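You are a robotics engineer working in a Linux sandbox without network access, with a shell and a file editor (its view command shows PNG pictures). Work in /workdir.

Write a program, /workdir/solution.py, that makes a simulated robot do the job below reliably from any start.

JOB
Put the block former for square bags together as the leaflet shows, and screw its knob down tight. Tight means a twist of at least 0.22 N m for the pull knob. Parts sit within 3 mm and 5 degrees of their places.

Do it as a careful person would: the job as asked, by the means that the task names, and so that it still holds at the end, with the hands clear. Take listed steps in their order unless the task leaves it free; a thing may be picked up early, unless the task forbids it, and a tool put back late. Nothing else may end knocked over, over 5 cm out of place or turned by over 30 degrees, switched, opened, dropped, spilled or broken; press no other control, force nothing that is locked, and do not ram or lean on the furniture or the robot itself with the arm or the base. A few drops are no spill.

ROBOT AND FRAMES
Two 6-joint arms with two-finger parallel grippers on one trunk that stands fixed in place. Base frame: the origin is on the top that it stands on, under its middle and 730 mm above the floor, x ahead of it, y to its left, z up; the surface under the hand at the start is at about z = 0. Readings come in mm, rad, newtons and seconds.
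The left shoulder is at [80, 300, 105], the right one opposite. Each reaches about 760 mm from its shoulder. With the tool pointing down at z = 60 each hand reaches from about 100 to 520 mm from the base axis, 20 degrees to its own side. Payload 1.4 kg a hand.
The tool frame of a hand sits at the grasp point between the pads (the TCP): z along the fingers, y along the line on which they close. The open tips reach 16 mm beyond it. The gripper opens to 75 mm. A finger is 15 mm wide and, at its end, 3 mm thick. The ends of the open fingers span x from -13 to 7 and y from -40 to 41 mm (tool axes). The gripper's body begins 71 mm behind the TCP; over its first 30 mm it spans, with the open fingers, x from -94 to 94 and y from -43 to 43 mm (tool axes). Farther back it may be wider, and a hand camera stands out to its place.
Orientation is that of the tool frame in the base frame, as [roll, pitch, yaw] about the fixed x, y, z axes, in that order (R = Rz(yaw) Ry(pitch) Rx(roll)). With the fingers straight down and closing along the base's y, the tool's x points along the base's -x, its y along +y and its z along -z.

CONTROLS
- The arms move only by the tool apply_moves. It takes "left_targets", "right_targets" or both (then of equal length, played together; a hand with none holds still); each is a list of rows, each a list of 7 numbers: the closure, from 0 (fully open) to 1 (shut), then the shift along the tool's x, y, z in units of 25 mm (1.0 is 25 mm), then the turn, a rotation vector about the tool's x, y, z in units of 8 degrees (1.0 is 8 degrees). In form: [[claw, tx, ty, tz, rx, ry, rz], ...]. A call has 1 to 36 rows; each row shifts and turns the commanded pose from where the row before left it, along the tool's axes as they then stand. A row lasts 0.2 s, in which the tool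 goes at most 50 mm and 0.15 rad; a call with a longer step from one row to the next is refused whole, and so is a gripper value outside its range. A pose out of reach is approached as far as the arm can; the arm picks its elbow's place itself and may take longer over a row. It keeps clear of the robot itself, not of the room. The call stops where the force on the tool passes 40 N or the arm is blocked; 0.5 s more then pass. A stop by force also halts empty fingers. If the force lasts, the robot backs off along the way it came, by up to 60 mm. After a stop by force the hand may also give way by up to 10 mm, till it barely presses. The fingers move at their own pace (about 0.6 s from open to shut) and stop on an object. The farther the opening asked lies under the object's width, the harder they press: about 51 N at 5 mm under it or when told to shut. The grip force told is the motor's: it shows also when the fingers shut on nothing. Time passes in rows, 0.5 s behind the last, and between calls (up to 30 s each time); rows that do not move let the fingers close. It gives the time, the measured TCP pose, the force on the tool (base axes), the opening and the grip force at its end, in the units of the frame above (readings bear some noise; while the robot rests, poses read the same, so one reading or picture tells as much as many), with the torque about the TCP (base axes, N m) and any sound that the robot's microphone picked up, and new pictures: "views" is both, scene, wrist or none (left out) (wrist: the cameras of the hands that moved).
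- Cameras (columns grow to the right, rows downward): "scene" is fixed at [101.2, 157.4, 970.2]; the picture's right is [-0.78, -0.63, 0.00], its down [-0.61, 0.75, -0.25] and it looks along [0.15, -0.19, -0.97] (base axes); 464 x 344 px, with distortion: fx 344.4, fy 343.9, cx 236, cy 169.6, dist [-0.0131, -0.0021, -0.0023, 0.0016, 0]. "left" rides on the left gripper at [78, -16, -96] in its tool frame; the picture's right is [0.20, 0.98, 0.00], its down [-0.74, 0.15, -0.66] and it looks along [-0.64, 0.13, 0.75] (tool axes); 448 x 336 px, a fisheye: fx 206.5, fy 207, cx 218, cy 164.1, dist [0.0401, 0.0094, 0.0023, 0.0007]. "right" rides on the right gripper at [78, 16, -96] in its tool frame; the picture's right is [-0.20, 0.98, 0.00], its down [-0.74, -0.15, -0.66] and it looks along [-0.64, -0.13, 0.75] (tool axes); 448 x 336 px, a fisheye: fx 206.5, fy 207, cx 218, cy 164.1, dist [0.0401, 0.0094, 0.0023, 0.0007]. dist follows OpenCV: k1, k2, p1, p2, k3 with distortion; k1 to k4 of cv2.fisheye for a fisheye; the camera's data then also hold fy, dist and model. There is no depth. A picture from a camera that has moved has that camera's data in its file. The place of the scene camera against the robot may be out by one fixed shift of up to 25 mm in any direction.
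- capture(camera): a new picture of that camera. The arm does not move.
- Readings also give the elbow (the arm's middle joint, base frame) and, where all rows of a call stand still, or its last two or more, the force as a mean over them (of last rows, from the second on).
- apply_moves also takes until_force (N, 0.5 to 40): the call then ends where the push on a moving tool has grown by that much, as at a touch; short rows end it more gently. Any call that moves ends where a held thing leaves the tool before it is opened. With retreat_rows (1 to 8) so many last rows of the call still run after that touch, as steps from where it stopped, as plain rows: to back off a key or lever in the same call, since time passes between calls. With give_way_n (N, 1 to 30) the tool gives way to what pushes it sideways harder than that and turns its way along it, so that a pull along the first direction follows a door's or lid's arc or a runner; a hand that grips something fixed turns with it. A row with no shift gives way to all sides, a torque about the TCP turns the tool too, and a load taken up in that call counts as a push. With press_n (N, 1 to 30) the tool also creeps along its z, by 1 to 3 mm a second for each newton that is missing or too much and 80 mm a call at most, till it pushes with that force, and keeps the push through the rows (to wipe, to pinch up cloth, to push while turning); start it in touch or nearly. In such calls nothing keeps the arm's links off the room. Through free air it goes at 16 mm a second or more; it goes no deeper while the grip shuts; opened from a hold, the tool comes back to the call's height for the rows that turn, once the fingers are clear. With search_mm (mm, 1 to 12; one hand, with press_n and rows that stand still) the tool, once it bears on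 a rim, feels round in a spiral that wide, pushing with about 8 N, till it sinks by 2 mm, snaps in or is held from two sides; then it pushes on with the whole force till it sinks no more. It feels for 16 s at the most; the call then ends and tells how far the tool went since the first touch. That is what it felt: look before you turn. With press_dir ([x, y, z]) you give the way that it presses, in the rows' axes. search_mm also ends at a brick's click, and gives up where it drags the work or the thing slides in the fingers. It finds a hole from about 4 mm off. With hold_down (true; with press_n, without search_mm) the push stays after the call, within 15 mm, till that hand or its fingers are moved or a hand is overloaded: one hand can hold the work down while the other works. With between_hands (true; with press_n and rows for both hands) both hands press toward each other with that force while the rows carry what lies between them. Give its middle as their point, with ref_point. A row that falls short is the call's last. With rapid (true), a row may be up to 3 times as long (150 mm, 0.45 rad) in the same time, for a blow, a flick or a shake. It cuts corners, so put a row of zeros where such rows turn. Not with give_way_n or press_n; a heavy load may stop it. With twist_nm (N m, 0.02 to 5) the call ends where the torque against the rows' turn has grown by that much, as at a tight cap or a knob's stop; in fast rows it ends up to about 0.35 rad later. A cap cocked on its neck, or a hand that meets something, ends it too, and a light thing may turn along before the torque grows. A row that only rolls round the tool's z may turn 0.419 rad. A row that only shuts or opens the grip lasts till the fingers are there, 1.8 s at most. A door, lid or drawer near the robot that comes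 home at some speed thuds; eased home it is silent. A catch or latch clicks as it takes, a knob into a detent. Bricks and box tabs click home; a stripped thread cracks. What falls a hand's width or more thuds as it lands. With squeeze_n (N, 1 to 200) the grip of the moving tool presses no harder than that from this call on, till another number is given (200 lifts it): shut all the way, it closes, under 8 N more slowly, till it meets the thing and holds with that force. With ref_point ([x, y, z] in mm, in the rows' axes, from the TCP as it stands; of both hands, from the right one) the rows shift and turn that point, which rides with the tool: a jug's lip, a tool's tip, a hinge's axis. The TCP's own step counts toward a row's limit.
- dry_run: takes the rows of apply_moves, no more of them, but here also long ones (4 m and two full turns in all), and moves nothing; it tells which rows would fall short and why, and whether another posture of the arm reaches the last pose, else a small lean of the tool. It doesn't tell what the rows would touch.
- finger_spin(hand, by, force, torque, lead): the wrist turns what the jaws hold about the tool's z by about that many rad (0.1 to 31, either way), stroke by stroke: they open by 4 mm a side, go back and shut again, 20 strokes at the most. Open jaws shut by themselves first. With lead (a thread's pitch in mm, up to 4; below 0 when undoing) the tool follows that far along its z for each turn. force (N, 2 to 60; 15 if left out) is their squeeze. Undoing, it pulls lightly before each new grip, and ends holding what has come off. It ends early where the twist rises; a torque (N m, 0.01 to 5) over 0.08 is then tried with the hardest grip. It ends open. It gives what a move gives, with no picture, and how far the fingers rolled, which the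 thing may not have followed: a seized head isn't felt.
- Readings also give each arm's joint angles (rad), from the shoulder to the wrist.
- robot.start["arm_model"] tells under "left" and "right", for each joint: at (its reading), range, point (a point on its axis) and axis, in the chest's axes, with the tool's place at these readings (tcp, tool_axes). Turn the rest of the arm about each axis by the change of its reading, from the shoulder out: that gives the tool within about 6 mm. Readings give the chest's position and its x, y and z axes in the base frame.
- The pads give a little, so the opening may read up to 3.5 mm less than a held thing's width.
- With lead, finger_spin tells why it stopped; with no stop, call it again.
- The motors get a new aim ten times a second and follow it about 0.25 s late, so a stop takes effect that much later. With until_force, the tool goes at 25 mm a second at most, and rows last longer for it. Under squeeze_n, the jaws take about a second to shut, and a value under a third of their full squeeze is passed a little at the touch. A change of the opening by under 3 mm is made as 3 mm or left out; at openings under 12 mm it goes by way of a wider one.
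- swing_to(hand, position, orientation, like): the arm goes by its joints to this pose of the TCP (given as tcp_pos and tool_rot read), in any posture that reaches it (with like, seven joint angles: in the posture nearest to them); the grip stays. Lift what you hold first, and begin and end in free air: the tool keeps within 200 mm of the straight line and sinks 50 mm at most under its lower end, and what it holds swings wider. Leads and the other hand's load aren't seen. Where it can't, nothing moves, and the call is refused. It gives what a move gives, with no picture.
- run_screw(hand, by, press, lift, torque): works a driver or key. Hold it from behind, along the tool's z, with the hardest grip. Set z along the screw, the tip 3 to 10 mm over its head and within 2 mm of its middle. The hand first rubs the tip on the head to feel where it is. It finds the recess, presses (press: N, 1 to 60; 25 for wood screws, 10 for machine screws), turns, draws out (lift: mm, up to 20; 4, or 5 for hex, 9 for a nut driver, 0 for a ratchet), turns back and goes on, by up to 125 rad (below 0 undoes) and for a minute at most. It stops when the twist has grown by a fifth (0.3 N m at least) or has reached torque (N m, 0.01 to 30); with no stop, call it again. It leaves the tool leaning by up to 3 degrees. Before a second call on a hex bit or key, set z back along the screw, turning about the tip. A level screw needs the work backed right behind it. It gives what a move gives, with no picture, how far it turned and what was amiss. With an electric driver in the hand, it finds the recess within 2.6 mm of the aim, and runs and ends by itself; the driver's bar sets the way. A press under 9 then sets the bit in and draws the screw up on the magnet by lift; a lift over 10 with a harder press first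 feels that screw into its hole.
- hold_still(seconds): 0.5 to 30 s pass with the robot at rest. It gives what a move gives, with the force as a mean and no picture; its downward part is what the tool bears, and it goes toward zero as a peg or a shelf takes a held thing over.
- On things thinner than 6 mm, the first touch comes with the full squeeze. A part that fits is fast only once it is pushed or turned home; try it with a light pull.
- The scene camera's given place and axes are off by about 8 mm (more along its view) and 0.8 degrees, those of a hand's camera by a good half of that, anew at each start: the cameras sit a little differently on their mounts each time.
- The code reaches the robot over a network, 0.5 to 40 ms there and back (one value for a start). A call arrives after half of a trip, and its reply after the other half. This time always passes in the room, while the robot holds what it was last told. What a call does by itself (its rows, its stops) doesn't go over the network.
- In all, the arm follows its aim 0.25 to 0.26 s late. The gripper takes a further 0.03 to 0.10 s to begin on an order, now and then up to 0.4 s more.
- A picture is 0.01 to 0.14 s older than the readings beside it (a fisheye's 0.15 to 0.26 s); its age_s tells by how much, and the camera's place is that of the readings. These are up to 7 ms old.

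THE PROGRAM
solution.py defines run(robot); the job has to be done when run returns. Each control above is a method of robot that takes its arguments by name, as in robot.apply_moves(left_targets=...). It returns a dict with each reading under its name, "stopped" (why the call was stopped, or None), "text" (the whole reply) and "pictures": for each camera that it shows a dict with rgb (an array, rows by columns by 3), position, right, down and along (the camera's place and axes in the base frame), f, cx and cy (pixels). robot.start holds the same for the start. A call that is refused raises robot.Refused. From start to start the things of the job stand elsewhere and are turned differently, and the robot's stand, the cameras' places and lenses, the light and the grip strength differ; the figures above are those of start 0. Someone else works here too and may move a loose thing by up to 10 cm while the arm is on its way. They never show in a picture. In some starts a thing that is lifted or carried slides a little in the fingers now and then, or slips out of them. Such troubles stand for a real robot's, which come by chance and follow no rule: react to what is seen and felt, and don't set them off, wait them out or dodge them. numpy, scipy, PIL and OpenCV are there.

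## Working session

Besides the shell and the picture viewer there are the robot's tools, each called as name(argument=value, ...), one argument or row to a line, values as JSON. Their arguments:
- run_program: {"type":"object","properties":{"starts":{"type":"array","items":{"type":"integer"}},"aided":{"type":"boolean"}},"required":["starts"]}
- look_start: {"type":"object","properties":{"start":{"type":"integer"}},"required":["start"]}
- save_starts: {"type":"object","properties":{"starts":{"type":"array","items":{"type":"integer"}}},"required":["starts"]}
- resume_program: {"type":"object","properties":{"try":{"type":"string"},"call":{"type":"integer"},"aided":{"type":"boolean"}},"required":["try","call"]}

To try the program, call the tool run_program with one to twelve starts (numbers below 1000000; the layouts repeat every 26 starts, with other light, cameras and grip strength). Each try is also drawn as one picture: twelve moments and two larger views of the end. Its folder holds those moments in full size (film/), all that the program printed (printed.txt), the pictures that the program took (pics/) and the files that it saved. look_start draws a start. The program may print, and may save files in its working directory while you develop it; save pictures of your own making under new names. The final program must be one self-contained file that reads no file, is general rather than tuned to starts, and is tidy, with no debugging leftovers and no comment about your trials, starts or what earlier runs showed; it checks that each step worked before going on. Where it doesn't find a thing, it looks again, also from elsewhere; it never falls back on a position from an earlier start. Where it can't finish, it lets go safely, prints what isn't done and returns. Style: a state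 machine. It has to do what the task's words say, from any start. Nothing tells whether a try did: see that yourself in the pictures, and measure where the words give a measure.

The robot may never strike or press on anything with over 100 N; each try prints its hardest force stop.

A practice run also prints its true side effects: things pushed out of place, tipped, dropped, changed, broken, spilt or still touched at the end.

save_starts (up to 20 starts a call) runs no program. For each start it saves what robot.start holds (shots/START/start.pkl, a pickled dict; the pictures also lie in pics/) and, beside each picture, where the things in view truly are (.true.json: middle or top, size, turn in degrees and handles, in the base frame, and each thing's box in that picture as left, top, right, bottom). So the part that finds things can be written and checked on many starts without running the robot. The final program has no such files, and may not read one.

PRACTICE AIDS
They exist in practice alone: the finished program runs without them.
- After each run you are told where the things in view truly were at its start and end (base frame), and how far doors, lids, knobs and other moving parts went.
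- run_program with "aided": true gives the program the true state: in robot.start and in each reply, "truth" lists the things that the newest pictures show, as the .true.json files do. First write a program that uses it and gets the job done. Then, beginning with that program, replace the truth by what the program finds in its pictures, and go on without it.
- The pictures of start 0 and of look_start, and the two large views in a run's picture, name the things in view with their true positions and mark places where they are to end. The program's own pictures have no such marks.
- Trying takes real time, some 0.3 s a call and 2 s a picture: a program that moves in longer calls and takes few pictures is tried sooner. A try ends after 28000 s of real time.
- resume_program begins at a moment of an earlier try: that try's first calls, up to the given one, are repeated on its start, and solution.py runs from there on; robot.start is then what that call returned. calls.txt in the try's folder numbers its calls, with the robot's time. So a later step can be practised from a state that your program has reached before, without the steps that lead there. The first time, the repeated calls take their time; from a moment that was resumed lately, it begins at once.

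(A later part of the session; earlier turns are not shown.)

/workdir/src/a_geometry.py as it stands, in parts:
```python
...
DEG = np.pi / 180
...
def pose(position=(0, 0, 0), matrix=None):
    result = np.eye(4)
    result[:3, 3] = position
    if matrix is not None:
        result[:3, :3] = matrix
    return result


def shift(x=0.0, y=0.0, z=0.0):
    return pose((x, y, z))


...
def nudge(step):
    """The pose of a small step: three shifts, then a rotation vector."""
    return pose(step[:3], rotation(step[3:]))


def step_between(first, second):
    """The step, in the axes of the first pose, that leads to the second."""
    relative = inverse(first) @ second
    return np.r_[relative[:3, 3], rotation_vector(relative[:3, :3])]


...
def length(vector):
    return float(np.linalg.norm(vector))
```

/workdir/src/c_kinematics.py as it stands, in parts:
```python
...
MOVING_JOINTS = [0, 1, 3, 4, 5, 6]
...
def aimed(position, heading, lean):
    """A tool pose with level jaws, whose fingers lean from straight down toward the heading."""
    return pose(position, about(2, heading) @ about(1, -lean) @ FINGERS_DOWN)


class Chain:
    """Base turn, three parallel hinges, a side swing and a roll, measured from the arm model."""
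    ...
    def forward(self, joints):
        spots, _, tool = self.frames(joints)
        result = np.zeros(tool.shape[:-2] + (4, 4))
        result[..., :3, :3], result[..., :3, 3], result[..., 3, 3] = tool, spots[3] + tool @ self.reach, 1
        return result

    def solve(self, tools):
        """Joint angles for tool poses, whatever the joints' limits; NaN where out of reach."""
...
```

```bash
cd /workdir && ls && ls runs && wc -l src/*.py && cat src/a_geometry.py src/b_shapes.py
```

```text
__pycache__
cam.py
dev.py
kin.py
kinfit.py
kinfit2.py
meas.py
meas2.py
mont.py
pics
runs
shapes_dev.py
shots
solution.py
src
start0
t_kin.py
tmp
tri.py
002_start1
004_start0
005_start26
006_start13
007_start7
008_start19
009_start0
   82 src/a_geometry.py
   77 src/b_shapes.py
   95 src/c_kinematics.py
  119 src/d_vision.py
  373 total
import itertools

import cv2
import numpy as np
from scipy.optimize import least_squares
from scipy.spatial import ConvexHull
from scipy.spatial.transform import Rotation

# ----------------------------------------------------------------------------
# Rigid poses, as 4 x 4 matrices in mm
# ----------------------------------------------------------------------------
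DEG = np.pi / 180
UP = np.array([0.0, 0.0, 1.0])


def rotation(vector):
    angle = np.sqrt(vector[0] ** 2 + vector[1] ** 2 + vector[2] ** 2)
    if angle < 1e-12:
        return np.eye(3)
    x, y, z = np.asarray(vector) / angle
    cross = np.array([[0, -z, y], [z, 0, -x], [-y, x, 0]])
    return np.eye(3) + np.sin(angle) * cross + (1 - np.cos(angle)) * cross @ cross


def rotation_vector(matrix):
    axis = 0.5 * np.array([matrix[2, 1] - matrix[1, 2], matrix[0, 2] - matrix[2, 0],
                           matrix[1, 0] - matrix[0, 1]])
    sine, cosine = np.sqrt(axis @ axis), 0.5 * (np.trace(matrix) - 1)
    if cosine < -0.99:
        return Rotation.from_matrix(matrix).as_rotvec()
    return axis if sine < 1e-9 else axis * np.arctan2(sine, cosine) / sine


def pose(position=(0, 0, 0), matrix=None):
    result = np.eye(4)
    result[:3, 3] = position
    if matrix is not None:
        result[:3, :3] = matrix
    return result


def shift(x=0.0, y=0.0, z=0.0):
    return pose((x, y, z))


def turn(x=0.0, y=0.0, z=0.0):
    return pose(matrix=rotation((x, y, z)))


def upright(x, y, yaw, z=0.0):
    return pose((x, y, z), rotation((0, 0, yaw)))


def inverse(frame):
    return pose(-frame[:3, :3].T @ frame[:3, 3], frame[:3, :3].T)


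def carry(frame, points):
    return np.asarray(points) @ frame[:3, :3].T + frame[:3, 3]


def nudge(step):
    """The pose of a small step: three shifts, then a rotation vector."""
    return pose(step[:3], rotation(step[3:]))


def step_between(first, second):
    """The step, in the axes of the first pose, that leads to the second."""
    relative = inverse(first) @ second
    return np.r_[relative[:3, 3], rotation_vector(relative[:3, :3])]


def yaw_of(frame):
    return np.arctan2(frame[1, 0], frame[0, 0])


def wrap(angle, period=2 * np.pi):
    return (angle + period / 2) % period - period / 2


def length(vector):
    return float(np.linalg.norm(vector))
# ----------------------------------------------------------------------------
# Shapes: convex pieces to hide things behind, and edges to match in pictures
# ----------------------------------------------------------------------------
class Shape:
    def __init__(self, pieces, edges=(), spacing=3.0):
        self.corners = [np.asarray(piece, float) for piece in pieces]
        self.planes = [np.unique(ConvexHull(c).equations.round(5), axis=0) for c in self.corners]
        every = np.vstack(self.corners)
        self.low, self.high = every.min(0), every.max(0)
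        self.centre = (self.low + self.high) / 2
        self.radius = length(self.high - self.low) / 2
        self.edges = np.asarray(edges, float).reshape(-1, 2, 3)
        points, along, owner = [], [], []
        for index, (start, end) in enumerate(self.edges):
            size = length(end - start)
            count = max(1, round(size / spacing))
            for fraction in (np.arange(count) + 0.5) / count:
                points.append(start + fraction * (end - start))
                along.append((end - start) / size)
                owner.append(index)
        self.points, self.along, self.owner = np.array(points), np.array(along), np.array(owner)

    def entry(self, eye, rays, grow=0.0):
        """Where each ray from the eye enters the shape, in ray lengths (inf: never)."""
        nearest = np.full(len(rays), np.inf)
        for planes in self.planes:
            gap = planes[:, :3] @ eye + planes[:, 3] - grow
            rate = rays @ planes[:, :3].T
            rate[np.abs(rate) < 1e-9] = 1e-9
            meet = -gap / rate
            enter = np.where(rate < 0, meet, 0).max(1)
            leave = np.where(rate > 0, meet, np.inf).min(1)
            nearest = np.where((enter < leave) & (enter < nearest), enter, nearest)
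        return nearest


def at_height(outline, z):
    return [(x, y, z) for x, y in outline]


def prism(outline, bottom, top):
    return at_height(outline, bottom) + at_height(outline, top)


def loop(points, closed=True):
    return list(zip(points, points[1:] + points[:1] if closed else points[1:]))


def risers(outline, bottom, top):
    return list(zip(at_height(outline, bottom), at_height(outline, top)))


def rectangle(x0, x1, y0, y1):
    return [(x0, y0), (x1, y0), (x1, y1), (x0, y1)]


def square(half):
    return rectangle(-half, half, -half, half)


def circle(radius, sides=16):
    return [(radius * np.cos(a), radius * np.sin(a)) for a in np.arange(sides) * 2 * np.pi / sides]


def mirrored(outline):
    return [(x, -y) for x, y in outline]


def prism_edges(outline, bottom, top):
    return loop(at_height(outline, bottom)) + loop(at_height(outline, top)) + risers(outline, bottom, top)


def pierced_slab(half_x, half_y, half_hole, bottom, top):
    """The pieces of a slab with a square hole through its middle."""
    return [prism(outline, bottom, top) for outline in (
        rectangle(-half_x, -half_hole, -half_y, half_y), rectangle(half_hole, half_x, -half_y, half_y),
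        rectangle(-half_x, half_x, -half_y, -half_hole), rectangle(-half_x, half_x, half_hole, half_y))]
```

```bash
cd /workdir && cat src/c_kinematics.py src/d_vision.py && cat solution.py
```

```text
# ----------------------------------------------------------------------------
# Kinematics of one arm, as its motors read it; every function takes batches
# ----------------------------------------------------------------------------
MOVING_JOINTS = [0, 1, 3, 4, 5, 6]
FINGERS_DOWN = np.diag([-1.0, 1.0, -1.0])


def about(axis, angles):
    angles = np.asarray(angles, float)
    result = np.zeros(angles.shape + (3, 3))
    a, b = (axis + 1) % 3, (axis + 2) % 3
    result[..., axis, axis] = 1
    result[..., a, a] = result[..., b, b] = np.cos(angles)
    result[..., b, a] = np.sin(angles)
    result[..., a, b] = -np.sin(angles)
    return result


def aimed(position, heading, lean):
    """A tool pose with level jaws, whose fingers lean from straight down toward the heading."""
    return pose(position, about(2, heading) @ about(1, -lean) @ FINGERS_DOWN)


class Chain:
    """Base turn, three parallel hinges, a side swing and a roll, measured from the arm model."""

    def __init__(self, model, chest):
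        at = np.array(model['at'])[MOVING_JOINTS]
        points = np.array(model['point'])[MOVING_JOINTS] + chest
        axes = np.array(model['axis'])[MOVING_JOINTS]
        self.limits = np.array(model['range'])[MOVING_JOINTS]
        self.sign = -np.sign(axes[0, 2])
        self.base = points[0] * (1, 1, 0)
        wrist = points[5] + axes[5] * ((points[4] - points[5]) @ axes[5])
        heading = about(2, -self.sign * at[0])
        spots = [self.base, points[1], points[2], points[3], wrist]
        hinges = np.r_[0, np.cumsum(at[1:4])]
        self.links = np.array([(heading @ about(1, hinge)).T @ (end - start) * (1, 0, 1)
                               for hinge, start, end in zip(hinges, spots, spots[1:])])
        self.reach = np.zeros(3)
        self.reach = self.forward(at)[:3, :3].T @ (np.array(model['tcp']) + chest - wrist)

    def frames(self, joints):
        """Places of shoulder, elbow, wrist hinge and wrist centre; axes of the swung link and the tool."""
        joints = np.asarray(joints, float)
        heading = about(2, -self.sign * joints[..., 0])
        hinges = np.cumsum(joints[..., 1:4], -1)
        spots = [self.base + heading @ self.links[0]]
        for index in range(3):
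            spots.append(spots[-1] + (heading @ about(1, hinges[..., index])) @ self.links[index + 1])
        swung = heading @ about(1, hinges[..., 2] - np.pi) @ about(0, self.sign * (joints[..., 4] - np.pi / 2))
        return spots, swung, swung @ about(2, self.sign * joints[..., 5]) @ FINGERS_DOWN

    def forward(self, joints):
        spots, _, tool = self.frames(joints)
        result = np.zeros(tool.shape[:-2] + (4, 4))
        result[..., :3, :3], result[..., :3, 3], result[..., 3, 3] = tool, spots[3] + tool @ self.reach, 1
        return result

    def solve(self, tools):
        """Joint angles for tool poses, whatever the joints' limits; NaN where out of reach."""
        tools = np.asarray(tools, float)
        wrist = tools[..., :3, 3] - tools[..., :3, :3] @ self.reach - self.base
        heading = np.arctan2(wrist[..., 1], wrist[..., 0])
        rest = about(2, -heading) @ tools[..., :3, :3] @ FINGERS_DOWN
        swing = np.arcsin(np.clip(-rest[..., 1, 2], -1, 1))
        last = np.arctan2(rest[..., 0, 2], rest[..., 2, 2]) + np.pi
        roll = np.arctan2(rest[..., 1, 0], rest[..., 1, 1])
        hinge = (about(2, -heading) @ wrist[..., None])[..., 0] - about(1, last) @ self.links[3] - self.links[0]
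        span = np.hypot(hinge[..., 0], hinge[..., 2])
        upper, fore = np.linalg.norm(self.links[1:3], axis=1)
        slants = np.arctan2(self.links[1:3, 0], self.links[1:3, 2])
        with np.errstate(invalid='ignore'):
            bend = np.arccos((span ** 2 - upper ** 2 - fore ** 2) / (2 * upper * fore))
        first = (np.arctan2(hinge[..., 0], hinge[..., 2]) - slants[0]
                 - np.arctan2(fore * np.sin(bend), upper + fore * np.cos(bend)))
        second = bend + slants[0] - slants[1]
        return np.stack([-self.sign * heading, first, second, wrap(last - first - second),
                         np.pi / 2 + self.sign * swing, self.sign * roll], -1)

    def slack(self, joints):
        """How far, in rad, the nearest joint is from an end of its range."""
        room = np.minimum(joints - self.limits[:, 0], self.limits[:, 1] - joints).min(-1)
        return np.where(np.isnan(room), -1.0, room)

    def gravity(self, joints):
        """Rough torques of the arm's own weight about its joints, in N m."""
        (shoulder, elbow, hinge, wrist), swung, tool = self.frames(joints)
        lumps = [(1.2, (shoulder + elbow) / 2), (1.0, (elbow + hinge) / 2), (0.85, wrist),
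                 (0.7, wrist + tool @ (9.0, 0.0, 70.0))]
        across = about(2, -self.sign * np.asarray(joints)[..., 0])[..., 1]
        axes = [(shoulder, across, 0), (elbow, across, 1), (hinge, across, 2), (wrist, self.sign * swung[..., 0], 3)]
        torques = [sum((np.cross(centre - point, -9.81e-3 * mass * UP) * axis).sum(-1) for mass, centre in lumps[first:])
                   for point, axis, first in axes]
        return np.stack([0 * torques[0]] + torques + [0 * torques[0]], -1)
# ----------------------------------------------------------------------------
# Pictures, and fitting a shape's edges to them
# ----------------------------------------------------------------------------
class Picture:
    def __init__(self, data):
        self.rgb = data['rgb'].astype(np.float32)
        self.height, self.width = self.rgb.shape[:2]
        self.focal = np.array([data['f'], data.get('fy', data['f'])])
        self.middle = np.array([data['cx'], data['cy']])
        self.lens = np.array(data.get('dist', [0.0] * 5))
        self.fisheye = data.get('model') == 'fisheye'
        u, _, v = np.linalg.svd(np.array([data['right'], data['down'], data['along']]).T)
        self.told_pose = pose(data['position'], u @ v)
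        unlit = (cv2.blur(self.rgb.max(2), (3, 3)) < 9).astype(np.uint8)
        rows, columns = np.indices(unlit.shape)
        unlit[np.hypot(columns - self.middle[0], rows - self.middle[1]) < 0.45 * self.width] = 0
        self.usable = cv2.erode(1 - unlit, np.ones((7, 7), np.uint8), borderValue=0) > 0

    def project(self, points):
        """Pixels of points given in the camera's frame."""
        k = self.lens
        if self.fisheye:
            aside = np.maximum(np.hypot(points[..., 0], points[..., 1]), 1e-9)
            angle = np.minimum(np.arctan2(aside, points[..., 2]), 1.7)
            a2 = angle * angle
            bent = angle * (1 + a2 * (k[0] + a2 * (k[1] + a2 * (k[2] + a2 * k[3]))))
            return points[..., :2] * (bent / aside)[..., None] * self.focal + self.middle
        flat = points[..., :2] / np.maximum(points[..., 2:], 1e-3)
        r2 = np.minimum((flat * flat).sum(-1, keepdims=True), 1.5)
        return flat * (1 + r2 * (k[0] + r2 * k[1])) * self.focal + self.middle

    def rays(self, pixels):
        """Unit rays through pixels, in the camera's frame."""
        flat = (np.asarray(pixels, float) - self.middle) / self.focal
        bent = np.maximum(np.linalg.norm(flat, axis=-1), 1e-9)
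        k, size = self.lens, bent
        for _ in range(8):
            a2 = size * size
            size = bent / (1 + a2 * (k[0] + a2 * (k[1] + self.fisheye * a2 * (k[2] + a2 * k[3]))))
        angle = size if self.fisheye else np.arctan(size)
        return np.concatenate([flat * (np.sin(angle) / bent)[..., None], np.cos(angle)[..., None]], -1)

    def inside(self, pixels):
        column, row = np.round(pixels[..., 0]).astype(int), np.round(pixels[..., 1]).astype(int)
        within = (column >= 0) & (column < self.width) & (row >= 0) & (row < self.height)
        return within & self.usable[np.clip(row, 0, self.height - 1), np.clip(column, 0, self.width - 1)]


def sample(image, pixels):
    grid = pixels.astype(np.float32).reshape(len(pixels), -1, 2)
    values = cv2.remap(image, grid[..., 0], grid[..., 1], cv2.INTER_LINEAR, borderMode=cv2.BORDER_REPLICATE)
    return values.reshape(pixels.shape[:-1] + image.shape[2:])


def hit_distance(rays, bodies, grow=0.0):
    """How far rays from the camera go before they meet one of the (shape, pose) bodies."""
    nearest = np.full(len(rays), np.inf)
    for shape, frame in bodies:
        centre = carry(frame, shape.centre)
        size = np.linalg.norm(rays, axis=1)
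        close = np.linalg.norm(np.cross(rays, centre), axis=1) < (shape.radius + grow + 1) * size
        if close.any():
            eye = -frame[:3, :3].T @ frame[:3, 3]
            nearest[close] = np.minimum(nearest[close], shape.entry(eye, rays[close] @ frame[:3, :3], grow))
    return nearest


class EdgeView:
    """The edge points of a shape that a camera sees, with their pixels and normals."""

    def __init__(self, picture, shape, frame, others=(), margin=1.0, apart=2.5):
        points = carry(frame, shape.points)
        pixels = picture.project(points)
        tangent = picture.project(points + 0.5 * shape.along @ frame[:3, :3].T) - pixels
        scale = np.linalg.norm(tangent, axis=1) / 0.5
        seen = picture.inside(pixels) & (scale > 0.15)
        seen[seen] = hit_distance(points[seen], [(shape, frame)], -0.12) > 1
        if len(others) and seen.any():
            seen[seen] = hit_distance(points[seen], others, margin) > 1
        self.index = np.flatnonzero(seen)
        self.local, self.pixels = shape.points[seen], pixels[seen]
        self.tangent = tangent[seen] / (0.5 * scale[seen, None])
        self.normal = np.stack([-self.tangent[:, 1], self.tangent[:, 0]], 1)
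        self.extent = np.minimum(3.0 * scale[seen], 4.0)
        offset = self.pixels[None] - self.pixels[:, None]
        across = np.abs((offset * self.normal[:, None]).sum(2))
        beside = np.abs((offset * self.tangent[:, None]).sum(2)) < 1.5 + 1.5 * scale[seen][None]
        owner = shape.owner[seen]
        rival = beside & (owner[None] != owner[:, None]) & (np.abs(self.tangent @ self.tangent.T) > 0.85)
        in_line = (across < 0.35) & ((self.tangent @ self.tangent.T) ** 2 > 0.995)
        self.room = np.where(rival & ~in_line, across, 99).min(1, initial=99)
        self.alone = self.room > apart


def find_steps(image, view, reach):
    """Offset along its normal, and strength, of the colour step nearest each edge point."""
    offsets = np.arange(-reach - 1.5, reach + 1.6, 0.5)
    lines = view.pixels[:, None] + offsets[None, :, None] * view.normal[:, None]
    profile = sum(sample(image, lines + side * view.tangent[:, None]) for side in (-1.0, 0.0, 1.0)) / 3
    profile = profile.reshape(len(lines), len(offsets), -1)
    slope = np.linalg.norm(profile[:, 4:] + profile[:, 3:-1] - profile[:, 1:-3] - profile[:, :-4], axis=2) / 2
    where = offsets[3:-3]
    left, mid, right = slope[:, :-2], slope[:, 1:-1], slope[:, 2:]
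    width = np.clip(0.5 * view.room, 1.0, 0.7 * reach)[:, None]
    merit = np.where((mid >= left) & (mid > right), mid * np.exp(-0.5 * (where / width) ** 2), 0)
    best = merit.argmax(1)
    pick = np.arange(len(best)), best
    bend = np.minimum(left[pick] - 2 * mid[pick] + right[pick], -1e-6)
    found = where[best] + 0.5 * np.clip(0.5 * (left[pick] - right[pick]) / bend, -1, 1)
    return found, np.where(merit[pick] > 0, mid[pick], 0)


def edge_slopes(picture, frame, local, normal):
    """How each edge pixel moves along its normal with a step of the shape, in the shape's axes."""
    points = carry(frame, local)
    pixels = picture.project(points)
    push = np.stack([((picture.project(points + 0.05 * axis) - pixels) * normal).sum(1) / 0.05
                     for axis in frame[:3, :3].T], 1)
    return np.hstack([push, np.cross(local, push)]), pixels
import pickle
exec(open('/workdir/src/a_geometry.py').read()+open('/workdir/src/c_kinematics.py').read())
def run(robot):
    h='right';c=Chain(robot.start['arm_model'][h],np.array(robot.start['chest position']));log=[]
    rd=lambda r:pose(r[h+'_tcp_pos'],Rotation.from_euler('xyz',r[h+'_tool_rot']).as_matrix())
    S=dict(cmd=rd(robot.start))
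    def play(P,tag):
        rows=[]
        for T in P:
            d=step_between(S['cmd'],T);rows.append([0.]+[float(x) for x in np.r_[d[:3]/25,d[3:]/DEG/8]]);S['cmd']=T
        rec(robot.apply_moves(right_targets=rows),tag)
    def rec(r,tag):
        S['q']=c.solve(rd(r));log.append((tag,r['t'],c.solve(S['cmd']),S['q'],np.array(r[h+'_joint angles'])[MOVING_JOINTS],np.array(r[h+'_force']),rd(r),S['cmd']))
    def jm(q,n,tag):
        q0=c.solve(S['cmd']);play([c.forward(q0+(q-q0)*(i+1)/n) for i in range(n)],tag)
    jm(c.solve(aimed([330,-300,240],0,.5)),8,'go')
    T0=aimed([250,0,230],90*DEG,.55);q0=c.solve(T0);jm(q0,20,'go')
    rec(robot.swing_to(hand=h,position=[250.,0.,230.],orientation=[float(x) for x in Rotation.from_matrix(T0[:3,:3]).as_euler('xyz')]),'swing')
    for sg in(1,-1):
        jm(q0-sg*.06,2,'pre');jm(q0,2,'step')
        for s in(.5,.5,1,2,4):rec(robot.hold_still(seconds=s),'hold')
    for sg in(1,-1):
        for i in range(14):jm(c.solve(S['cmd'])+sg*.004,1,'creep')
    rng=np.random.default_rng(0)
    for k in range(8):
        qq=q0+rng.normal(0,.01,6);A=np.array([1,1.5,1.8,2,2,2])*.02
        play([c.forward(qq+A*a) for a in np.repeat([1,-.85,.7,-.58,.47,-.37,.28,-.2,.1],1 if k<4 else 2)]+[c.forward(qq)],'dither')
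    play([shift(z=15)@T0],'up');play([shift(z=30)@T0],'up')
    for i in range(1,16):play([shift(z=30-4*i)@T0],'down')
    pickle.dump(log,open('log.pkl','wb'))
```

```bash
cd /workdir && cat shapes_dev.py meas.py dev.py mont.py
```

```text
exec(open('/workdir/src/a_geometry.py').read()+open('/workdir/src/b_shapes.py').read())
D=dict(core=19.,hole=6.6,tn=6.5,tw=10.5,td=8.,tn2=5.,tw2=9.,td2=7.5,tz=94.,tz2=99.9,fil=24.,gn=7.,gw=11.,gd=8.5,gus=26.,vd=8.,vw=23.,
       sole=69.6,sw=25.,st=3.,post=6.,pz=112.,post2=4.5,pz2=114.,stud=4.,chole=6.6,cov=69.6,cw=25.,ct=12.,H=100.,W=25.)
def tongue(face,side,d):
    full=[(face,-d['tn']),(face+side*d['td'],-d['tw']),(face+side*d['td'],d['tw']),(face,d['tn'])]
    tip=[(face,-d['tn2']),(face+side*d['td2'],-d['tw2']),(face+side*d['td2'],d['tw2']),(face,d['tn2'])]
    piece=prism(full,0,d['tz'])+at_height(tip,d['tz2'])
    edges=risers(full,0,d['tz'])+loop(at_height(full,0),False)+loop(at_height(full,d['tz']),False)+loop(at_height(tip,d['tz2']),False)+list(zip(at_height(full,d['tz']),at_height(tip,d['tz2'])))
    return piece,edges
def parts(d):
    H,W=d['H'],d['W'];S={}
    c=d['core'];p1,e1=tongue(c,1,d);p2,e2=tongue(-c,-1,d)
    e=e1+e2+risers(rectangle(-c,c,-W,W),0,H)+loop(at_height(square(d['hole']),H))
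    for z,n in((0,d['tn']),(H,d['tn2'])):
        side=[(c,n),(c,W),(-c,W),(-c,n)];e+=loop(at_height(side,z),False)+loop(at_height(mirrored(side),z),False)
    S['core']=(pierced_slab(c,W,d['hole'],0,H)+[p1,p2],e)
    a=-16.;b=a+d['fil'];g=a+d['gd'];p,e=tongue(b,1,d)
    cheek=[(a,d['gn']),(g,d['gw']),(g,W),(a,W)]
    for z,n in((0,d['tn']),(H,d['tn2'])):
        half=[(b,n),(b,W),(a,W),(a,d['gn']),(g,d['gw'])];e+=loop(at_height(half+mirrored(half)[::-1],z),False)
    e+=risers(half[1:]+mirrored(half[1:]),0,H)
    S['filler']=([p,prism(cheek,0,H),prism(mirrored(cheek),0,H),prism(rectangle(g,b,-W,W),0,H)],e)
    a=-13.;b=a+d['gus'];g=a+d['gd'];cheek=[(a,d['gn']),(g,d['gw']),(g,W),(a,W)]
    wing=[(g,0),(b-d['vd'],0),(b,d['vw']),(b,W),(g,W)]
    half=[(b,d['vw']),(b,W),(a,W),(a,d['gn']),(g,d['gw'])]
    S['gusset']=([prism(o,0,H) for o in(cheek,mirrored(cheek),wing,mirrored(wing))],prism_edges([(b-d['vd'],0)]+half+mirrored(half)[::-1],0,H))
    r=rectangle(-d['cov'],d['cov'],-d['cw'],d['cw'])
    S['cover']=(pierced_slab(d['cov'],d['cw'],d['chole'],0,d['ct']),prism_edges(r,0,d['ct'])+loop(at_height(square(d['chole']),0))+loop(at_height(square(d['chole']),d['ct'])))
    r=rectangle(-d['sole'],d['sole'],-d['sw'],d['sw']);sq=square(d['post']);s2=square(d['post2'])
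    S['sole']=([prism(r,0,d['st']),prism(sq,d['st'],d['pz'])+at_height(s2,d['pz2']),prism(circle(d['stud']),d['pz2'],125)],
               prism_edges(r,0,d['st'])+prism_edges(sq,d['st'],d['pz'])+loop(at_height(s2,d['pz2'])))
    return S
import pickle,json
exec(open('/workdir/shapes_dev.py').read()+open('/workdir/src/d_vision.py').read())
from mont import mont
NM={'former sole':'sole','core block':'core','filler block':'filler','gusset block':'gusset','cover plate':'cover','pull knob':'knob'}
def feat(pic):
    r=pic.rgb;y=r.mean(2,keepdims=True)
    return np.concatenate([y,1.5*(r-y)],2).astype(np.float32)
def fit(pic,shape,T,others=(),reaches=(12,8,5,3,2,2),prior=(10,10,10,.05,.05,.05)):
    F=feat(pic);T0=T;P=np.diag(1/np.array(prior)**2)
    for reach in reaches:
        v=EdgeView(pic,shape,T,others)
        if len(v.pixels)<15: return None
        off,st=find_steps(F,v,reach);tgt=v.pixels+off[:,None]*v.normal
        w0=st**2/(st**2+10**2)*np.where(v.alone,1,0.05)*v.extent/3
        for it in range(4):
            Jm,px=edge_slopes(pic,T,v.local,v.normal);r=((tgt-px)*v.normal).sum(1)
            c=max(0.35,reach/3/(1+it));w=w0/(1+(r/c)**2)/max(0.5,reach/4)**2
            H=Jm.T@(Jm*w[:,None]);T=T@nudge(np.linalg.solve(H+P,Jm.T@(w*r)+P@step_between(T,T0)))
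    return T,v,tgt,w,r,H
def draw(pic,vs,sc=3,crop=True):
    im=cv2.resize((255*(pic.rgb[...,::-1]/255)**0.7).astype(np.uint8),None,fx=sc,fy=sc,interpolation=cv2.INTER_CUBIC)
    A=[]
    for px,ok in vs:
        for p,o in zip(px,ok):cv2.circle(im,tuple(int(round(x*16)) for x in((p+.5)*sc-.5)),20,(0,255,0) if o else (0,0,255),-1,cv2.LINE_AA,4)
        A.append(px)
    if crop and A:
        A=np.vstack(A)*sc;c=(A.min(0)+A.max(0))/2;h=np.ptp(A,axis=0).max()/2+20
        im=cv2.resize(cv2.getRectSubPix(im,(int(2*h),int(2*h)),tuple(float(x) for x in c)),(300,300),interpolation=cv2.INTER_AREA)
    return im
if __name__=='__main__':
    L=pickle.load(open('runs/007_start7/log.pkl','rb'))+pickle.load(open('runs/006_start13/log.pkl','rb'))[:18]
    S={k:Shape(*v) for k,v in parts(D).items()};ims=[];out=[]
    for i,e in enumerate(L):
        t=e['tag'][3];n=NM[t['name']]
        if n=='knob':continue
        pic=Picture(e['pic']);best=None
        for fl in((0,np.pi) if n in('filler','gusset') else(0,)):
          T0=inverse(pic.told_pose)@upright(*t['centre'][:2],t['yaw']*DEG+fl)
          for dx in(-8,0,8):
            for dy in(-8,0,8):
                f=fit(pic,S[n],shift(dx,dy,0)@T0)
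                if f is None:continue
                q=(f[3]>1).sum()/len(f[3])
                if best is None or q>best[0]:best=(q,f,fl,T0)
        if best is None:continue
        q,f,fl,T0=best;d=step_between(T0,f[0])
        print(i,e['h'],n,round(q,2),round(fl),len(f[3]),d[:3].round(1),(d[3:]/DEG).round(1))
        im=draw(pic,[(f[1].pixels,f[3]>1)]);cv2.putText(im,str(i),(3,14),0,.5,(0,255,255),1);ims.append(im);out.append((i,n,e,f[0],q))
    pickle.dump(out,open('tmp/fits.pkl','wb'));mont(ims,8,'tmp/a.png',0.75)
import numpy as np, pickle, time
from kin import *
CAM={'left':np.array([78,-16,-96.]),'right':np.array([78,16,-96.])}
class Arm:
    def __init__(s,robot,h,log):
        s.robot=robot;s.h=h;s.k=Kin(robot.start,h);s.log=log;s.upd(robot.start);s.cp,s.cR=s.p.copy(),s.R.copy();s.claw=0
    def upd(s,r):
        s.r=r;s.p=np.array(r[s.h+'_tcp_pos']);s.R=Rot.from_euler('xyz',r[s.h+'_tool_rot']).as_matrix();s.q=np.array(r[s.h+'_joint angles'])[J];s.f=np.array(r[s.h+'_force'])
    def play(s,poses,**kw):
        rows=[]
        for p,R in poses:
            rows.append([float(x) for x in [s.claw,*(s.cR.T@(p-s.cp)/25),*(np.degrees(logr(s.cR.T@R))/8)]]);s.cp,s.cR=p,R
        for i in range(0,len(rows),36):
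            r=s.robot.apply_moves(**{s.h+'_targets':rows[i:i+36]},**kw);s.upd(r)
            if r['stopped'] or 'reach' in r['text']:
                print('!!',r['stopped'],[l for l in r['text'].split('\n') if 'reach' in l]);s.cp,s.cR=s.p.copy(),s.R.copy()
                try: s.upd(s.robot.swing_to(hand=s.h,position=r[s.h+'_tcp_pos'],orientation=r[s.h+'_tool_rot']))
                except s.robot.Refused as e: print(e)
                s.err('resync');return
    def jmove(s,q1,**kw):
        q0=s.k.ik(s.cp,s.cR,s.q)
        for n in range(1,200):
            P=[s.k.fk(q0+(q1-q0)*i/n) for i in range(n+1)]
            if all(np.linalg.norm(a[0]-b[0])<40 and np.linalg.norm(logr(a[1].T@b[1]))<0.13 for a,b in zip(P,P[1:])): break
        s.play(P[1:],**kw)
    def line(s,p,R=None,step=30,**kw):
        p=np.array(p,float);R=s.cR if R is None else R
        rv=logr(R@s.cR.T);n=int(max(1,np.ceil(np.linalg.norm(p-s.cp)/step),np.ceil(np.linalg.norm(rv)/0.12)))
        s.play([(s.cp+(p-s.cp)*i/n,rotv(rv*i/n)@s.cR) for i in range(1,n+1)],**kw)
    def goto(s,p,R):
        q=s.k.ik(np.array(p,float),R)
        if s.k.margin(q)<0.02: print('unreach',p,q);return False
        s.jmove(q);s.err();return True
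    def err(s,tag=''):
        q=s.k.ik(s.cp,s.cR,s.q)
        print(tag,s.h,np.round(s.cp),'err',np.round(s.p-s.cp,1),np.round(np.degrees(logr(s.R@s.cR.T)),1),'dq',np.round((s.q-q)*1000),s.f)
    def snap(s,tag,cam=None):
        s.robot.hold_still(seconds=0.5)
        c=s.robot.capture(camera=cam or s.h)
        s.log.append(dict(tag=tag,h=s.h,pic=c['pictures'][cam or s.h],p=s.p,R=s.R,q=s.q,truth=c.get('truth'),r={k:v for k,v in s.r.items() if k!='pictures'}))
def box_pts(x,y,z,s=12):
    g=[np.linspace(a,b,int(np.ceil((b-a)/s))+1) for a,b in (x,y,z)]
    return np.stack(np.meshgrid(*g),-1).reshape(-1,3)
def hand_pts():
    P=[]
    for z in np.arange(16,-75,-8):
        t=(16-z)/87
        for sg in(1,-1):
            P.append(box_pts((-13-70*t,7),sorted((37*sg,(41+30*t)*sg)),(z,z)))
    P.append(box_pts((-94,5),(-50,50),(-150,-71)));P.append(box_pts((0,96),(-35,35),(-120,-78)))
    return np.vstack(P)
HP=hand_pts()
def clear(p,R,things):
    W=HP@R.T+p;d=W[:,2].min()
    for t in things:
        a=np.radians(t['yaw']);Rz=rotv(np.array([0,0,a]));l=np.abs((W-t['centre'])@Rz)-np.array(t['size'])/2
        d=min(d,np.linalg.norm(np.maximum(l,0),axis=1).min())
    return d
def view_pose(h,target,az,el,dist,off):
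    # camera at dist from target, seen from elevation el; target appears off degrees above the tool z axis
    d=np.array([np.cos(np.radians(el))*np.cos(np.radians(az)),np.cos(np.radians(el))*np.sin(np.radians(az)),-np.sin(np.radians(el))])
    R=down(az,90-el-off)
    return np.array(target)-d*dist-R@CAM[h],R
import sys, cv2, numpy as np
def mont(ims, cols, out, scale=1):
    ims=[cv2.imread(i) if isinstance(i,str) else i for i in ims]
    h=max(i.shape[0] for i in ims); w=max(i.shape[1] for i in ims)
    rows=(len(ims)+cols-1)//cols
    M=np.zeros((rows*h,cols*w,3),np.uint8)
    for k,i in enumerate(ims):
        M[(k//cols)*h:(k//cols)*h+i.shape[0],(k%cols)*w:(k%cols)*w+i.shape[1]]=i
    if scale!=1: M=cv2.resize(M,None,fx=scale,fy=scale,interpolation=cv2.INTER_CUBIC)
    cv2.imwrite(out,M)
if __name__=='__main__':
    mont(sys.argv[4:],int(sys.argv[2]),sys.argv[1],float(sys.argv[3]))
```

View /workdir/start0/pics/000_scene.png

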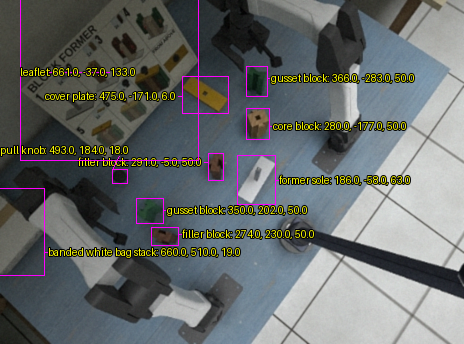

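```bash
cd /workdir && ls start0 start0/pics shots/0 shots/0/pics runs/009_start0 runs/008_start19; cat shots/0/pics/*scene*.true.json | head -80; cat runs/009_start0/calls.txt | head -20; cat runs/009_start0/printed.txt | tail
```

```text
runs/008_start19:
calls.txt
film
film.png
log.pkl
pics
printed.txt
solution.py

runs/009_start0:
calls.txt
film
film.png
pics
printed.txt
solution.py

shots/0:
pics
start.pkl

shots/0/pics:
000_left.json
000_left.png
000_left.true.json
000_right.json
000_right.png
000_right.true.json
000_scene.json
000_scene.png
000_scene.true.json

start0:
pics

start0/pics:
000_left.json
000_left.png
000_right.json
000_right.png
000_scene.json
000_scene.png
{"time_s": 0.0, "things": [{"name": "former sole", "centre": [186.0, -58.0, 63.0], "size": [139.0, 50.0, 125.0], "yaw": -83.0, "tilt": 0, "foot_top_z": [0.0, 125.0], "box": [237, 155, 275, 204]}, {"name": "core block", "centre": [280.0, -177.0, 50.0], "size": [54.0, 50.0, 100.0], "yaw": 150.0, "tilt": 0, "foot_top_z": [0.0, 100.0], "box": [246, 108, 269, 139]}, {"name": "filler block", "centre": [274.0, 230.0, 50.0], "size": [32.0, 50.0, 100.0], "yaw": 112.0, "tilt": 0, "foot_top_z": [0.0, 100.0], "box": [151, 227, 178, 245]}, {"name": "gusset block", "centre": [350.0, 202.0, 50.0], "size": [26.0, 50.0, 100.0], "yaw": -175.0, "tilt": 0, "foot_top_z": [0.0, 100.0], "box": [136, 198, 163, 223]}, {"name": "filler block", "centre": [291.0, -5.0, 50.0], "size": [32.0, 50.0, 100.0], "yaw": 29.0, "tilt": 0, "foot_top_z": [0.0, 100.0], "box": [208, 153, 223, 180]}, {"name": "gusset block", "centre": [366.0, -283.0, 50.0], "size": [26.0, 50.0, 100.0], "yaw": -76.0, "tilt": 0, "foot_top_z": [0.0, 100.0], "box": [246, 66, 267, 96]}, {"name": "cover plate", "centre": [475.0, -171.0, 6.0], "size": [139.0, 50.0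, 12.0], "yaw": -176.0, "tilt": 0, "foot_top_z": [0.0, 12.0], "box": [182, 76, 228, 113]}, {"name": "pull knob", "centre": [493.0, 184.0, 18.0], "size": [38.0, 38.0, 35.0], "yaw": 100.0, "tilt": 0, "foot_top_z": [0.0, 35.0], "box": [112, 169, 127, 183]}, {"name": "banded white bag stack", "centre": [660.0, 510.0, 19.0], "size": [210.0, 150.0, 38.0], "yaw": 2.0, "tilt": 0, "foot_top_z": [0.0, 38.0], "box": [-3, 188, 44, 275]}, {"name": "leaflet", "centre": [661.0, -37.0, 133.0], "size": [420.0, 193.0, 265.0], "yaw": -89.0, "tilt": 0, "foot_top_z": [0.0, 265.0], "box": [20, -11, 198, 160]}]}1 2.1 s apply_moves
2 6.7 s apply_moves
3 7.4 s swing_to
4 8.3 s apply_moves
5 9.2 s apply_moves
6 10.2 s hold_still
7 11.2 s hold_still
8 12.7 s hold_still
9 15.2 s hold_still
10 19.7 s hold_still
11 20.6 s apply_moves
12 21.5 s apply_moves
13 22.5 s hold_still
14 23.5 s hold_still
15 25.0 s hold_still
16 27.5 s hold_still
17 32.0 s hold_still
18 32.8 s apply_moves
19 33.7 s apply_moves
20 34.5 s apply_moves
    ~~~~^^^^^^^^^^^^^^^^^^^^^^^^^^^^^^^^^^^^^^^^^^^^^^^^^^^^^^^^^^^^^^^^^^^^^^^^^^^^^^^^^^^^^^^^^^^^^^^^^^^^^^^^^^^^^^^^^^^^^^^
  File "solution.py", line 11, in play
    rec(robot.apply_moves(right_targets=rows),tag)
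        ~~~~~~~~~~~~~~~~~^^^^^^^^^^^^^^^^^^^^
           ~~~~~~~~~~~~^^
Refused: row 2 steps farther than a row can; nothing moved
```

```bash
cd /workdir && cat > solution.py <<'EOF'
import pickle
exec(open('/workdir/src/a_geometry.py').read()+open('/workdir/src/c_kinematics.py').read())
def run(robot):
    h='right';c=Chain(robot.start['arm_model'][h],np.array(robot.start['chest position']));log=[]
    rd=lambda r:pose(r[h+'_tcp_pos'],Rotation.from_euler('xyz',r[h+'_tool_rot']).as_matrix())
    S=dict(cmd=rd(robot.start))
    def play(P,tag):
        rows=[]
        for T in P:
            d=step_between(S['cmd'],T);n=int(max(1,np.ceil(length(d[:3])/48),np.ceil(length(d[3:])/.145)));A=S['cmd']
            for i in range(n):
                B=A@nudge(d*(i+1)/n);e=step_between(S['cmd'],B)
                rows.append([0.]+[float(x) for x in np.r_[e[:3]/25,e[3:]/DEG/8]]);S['cmd']=B
        rec(robot.apply_moves(right_targets=rows),tag)
    def rec(r,tag):
        S['q']=c.solve(rd(r));log.append((tag,r['t'],c.solve(S['cmd']),S['q'],np.array(r[h+'_joint angles'])[MOVING_JOINTS],np.array(r[h+'_force']),rd(r),S['cmd']))
    def jm(q,n,tag):
        q0=c.solve(S['cmd']);play([c.forward(q0+(q-q0)*(i+1)/n) for i in range(n)],tag)
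    try:
        jm(c.solve(aimed([330,-300,240],0,.5)),8,'go')
        T0=aimed([250,0,230],90*DEG,.55);q0=c.solve(T0);jm(q0,20,'go')
        rec(robot.swing_to(hand=h,position=[250.,0.,230.],orientation=[float(x) for x in Rotation.from_matrix(T0[:3,:3]).as_euler('xyz')]),'swing')
        for sg in(1,-1):
            jm(q0-sg*.06,2,'pre');jm(q0,2,'step')
            for s in(.5,.5,1,2,4):rec(robot.hold_still(seconds=s),'hold')
        for sg in(1,-1):
            for i in range(14):jm(c.solve(S['cmd'])+sg*.004,1,'creep')
        rng=np.random.default_rng(0)
        for k in range(8):
            qq=q0+rng.normal(0,.01,6);A=np.array([1,1.5,1.8,2,2,2])*.012
            play([c.forward(qq+A*a) for a in np.repeat([1,-.85,.7,-.58,.47,-.37,.28,-.2,.1],1 if k<4 else 2)]+[c.forward(qq)],'dither')
        play([shift(z=15)@T0],'up');play([shift(z=30)@T0],'up')
        for i in range(1,16):play([shift(z=30-4*i)@T0],'down')
    finally:
        pickle.dump(log,open('log.pkl','wb'))
EOF
```

```text
(no output)
```

run_program(
  starts=[0],
)

```text
start 0: the program ran to its end; ended at 92 s after 70 calls; force stops 0; side effects: none; picture: runs/010_start0/film.png
truly, at the start (base frame, mm): former sole middle [186.0, -58.0, 63.0], turned -83.0 degrees; core block middle [280.0, -177.0, 50.0], turned 150.0 degrees; filler block middle [274.0, 230.0, 50.0], turned 112.0 degrees; gusset block middle [350.0, 202.0, 50.0], turned -175.0 degrees; filler block middle [291.0, -5.0, 50.0], turned 29.0 degrees; gusset block middle [366.0, -283.0, 50.0], turned -76.0 degrees; cover plate middle [475.0, -171.0, 6.0], turned -176.0 degrees; pull knob middle [493.0, 184.0, 18.0], turned 100.0 degrees; banded white bag stack middle [660.0, 510.0, 19.0], turned 2.0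 degrees; leaflet middle [661.0, -37.0, 133.0], turned -89.0 degrees
truly, at the end (base frame, mm): former sole middle [186.0, -58.0, 63.0], turned -83.0 degrees; filler block middle [274.0, 230.0, 50.0], turned 112.0 degrees; gusset block middle [350.0, 202.0, 50.0], turned -175.0 degrees; filler block middle [291.0, -5.0, 50.0], turned 29.0 degrees; gusset block middle [366.0, -283.0, 50.0], turned -76.0 degrees; cover plate middle [475.0, -171.0, 6.0], turned -176.0 degrees; pull knob middle [493.0, 184.0, 18.0], turned 100.0 degrees; banded white bag stack middle [660.0, 510.0, 19.0], turned 2.0 degrees; leaflet middle [661.0, -37.0, 133.0], turned -89.0 degrees
```

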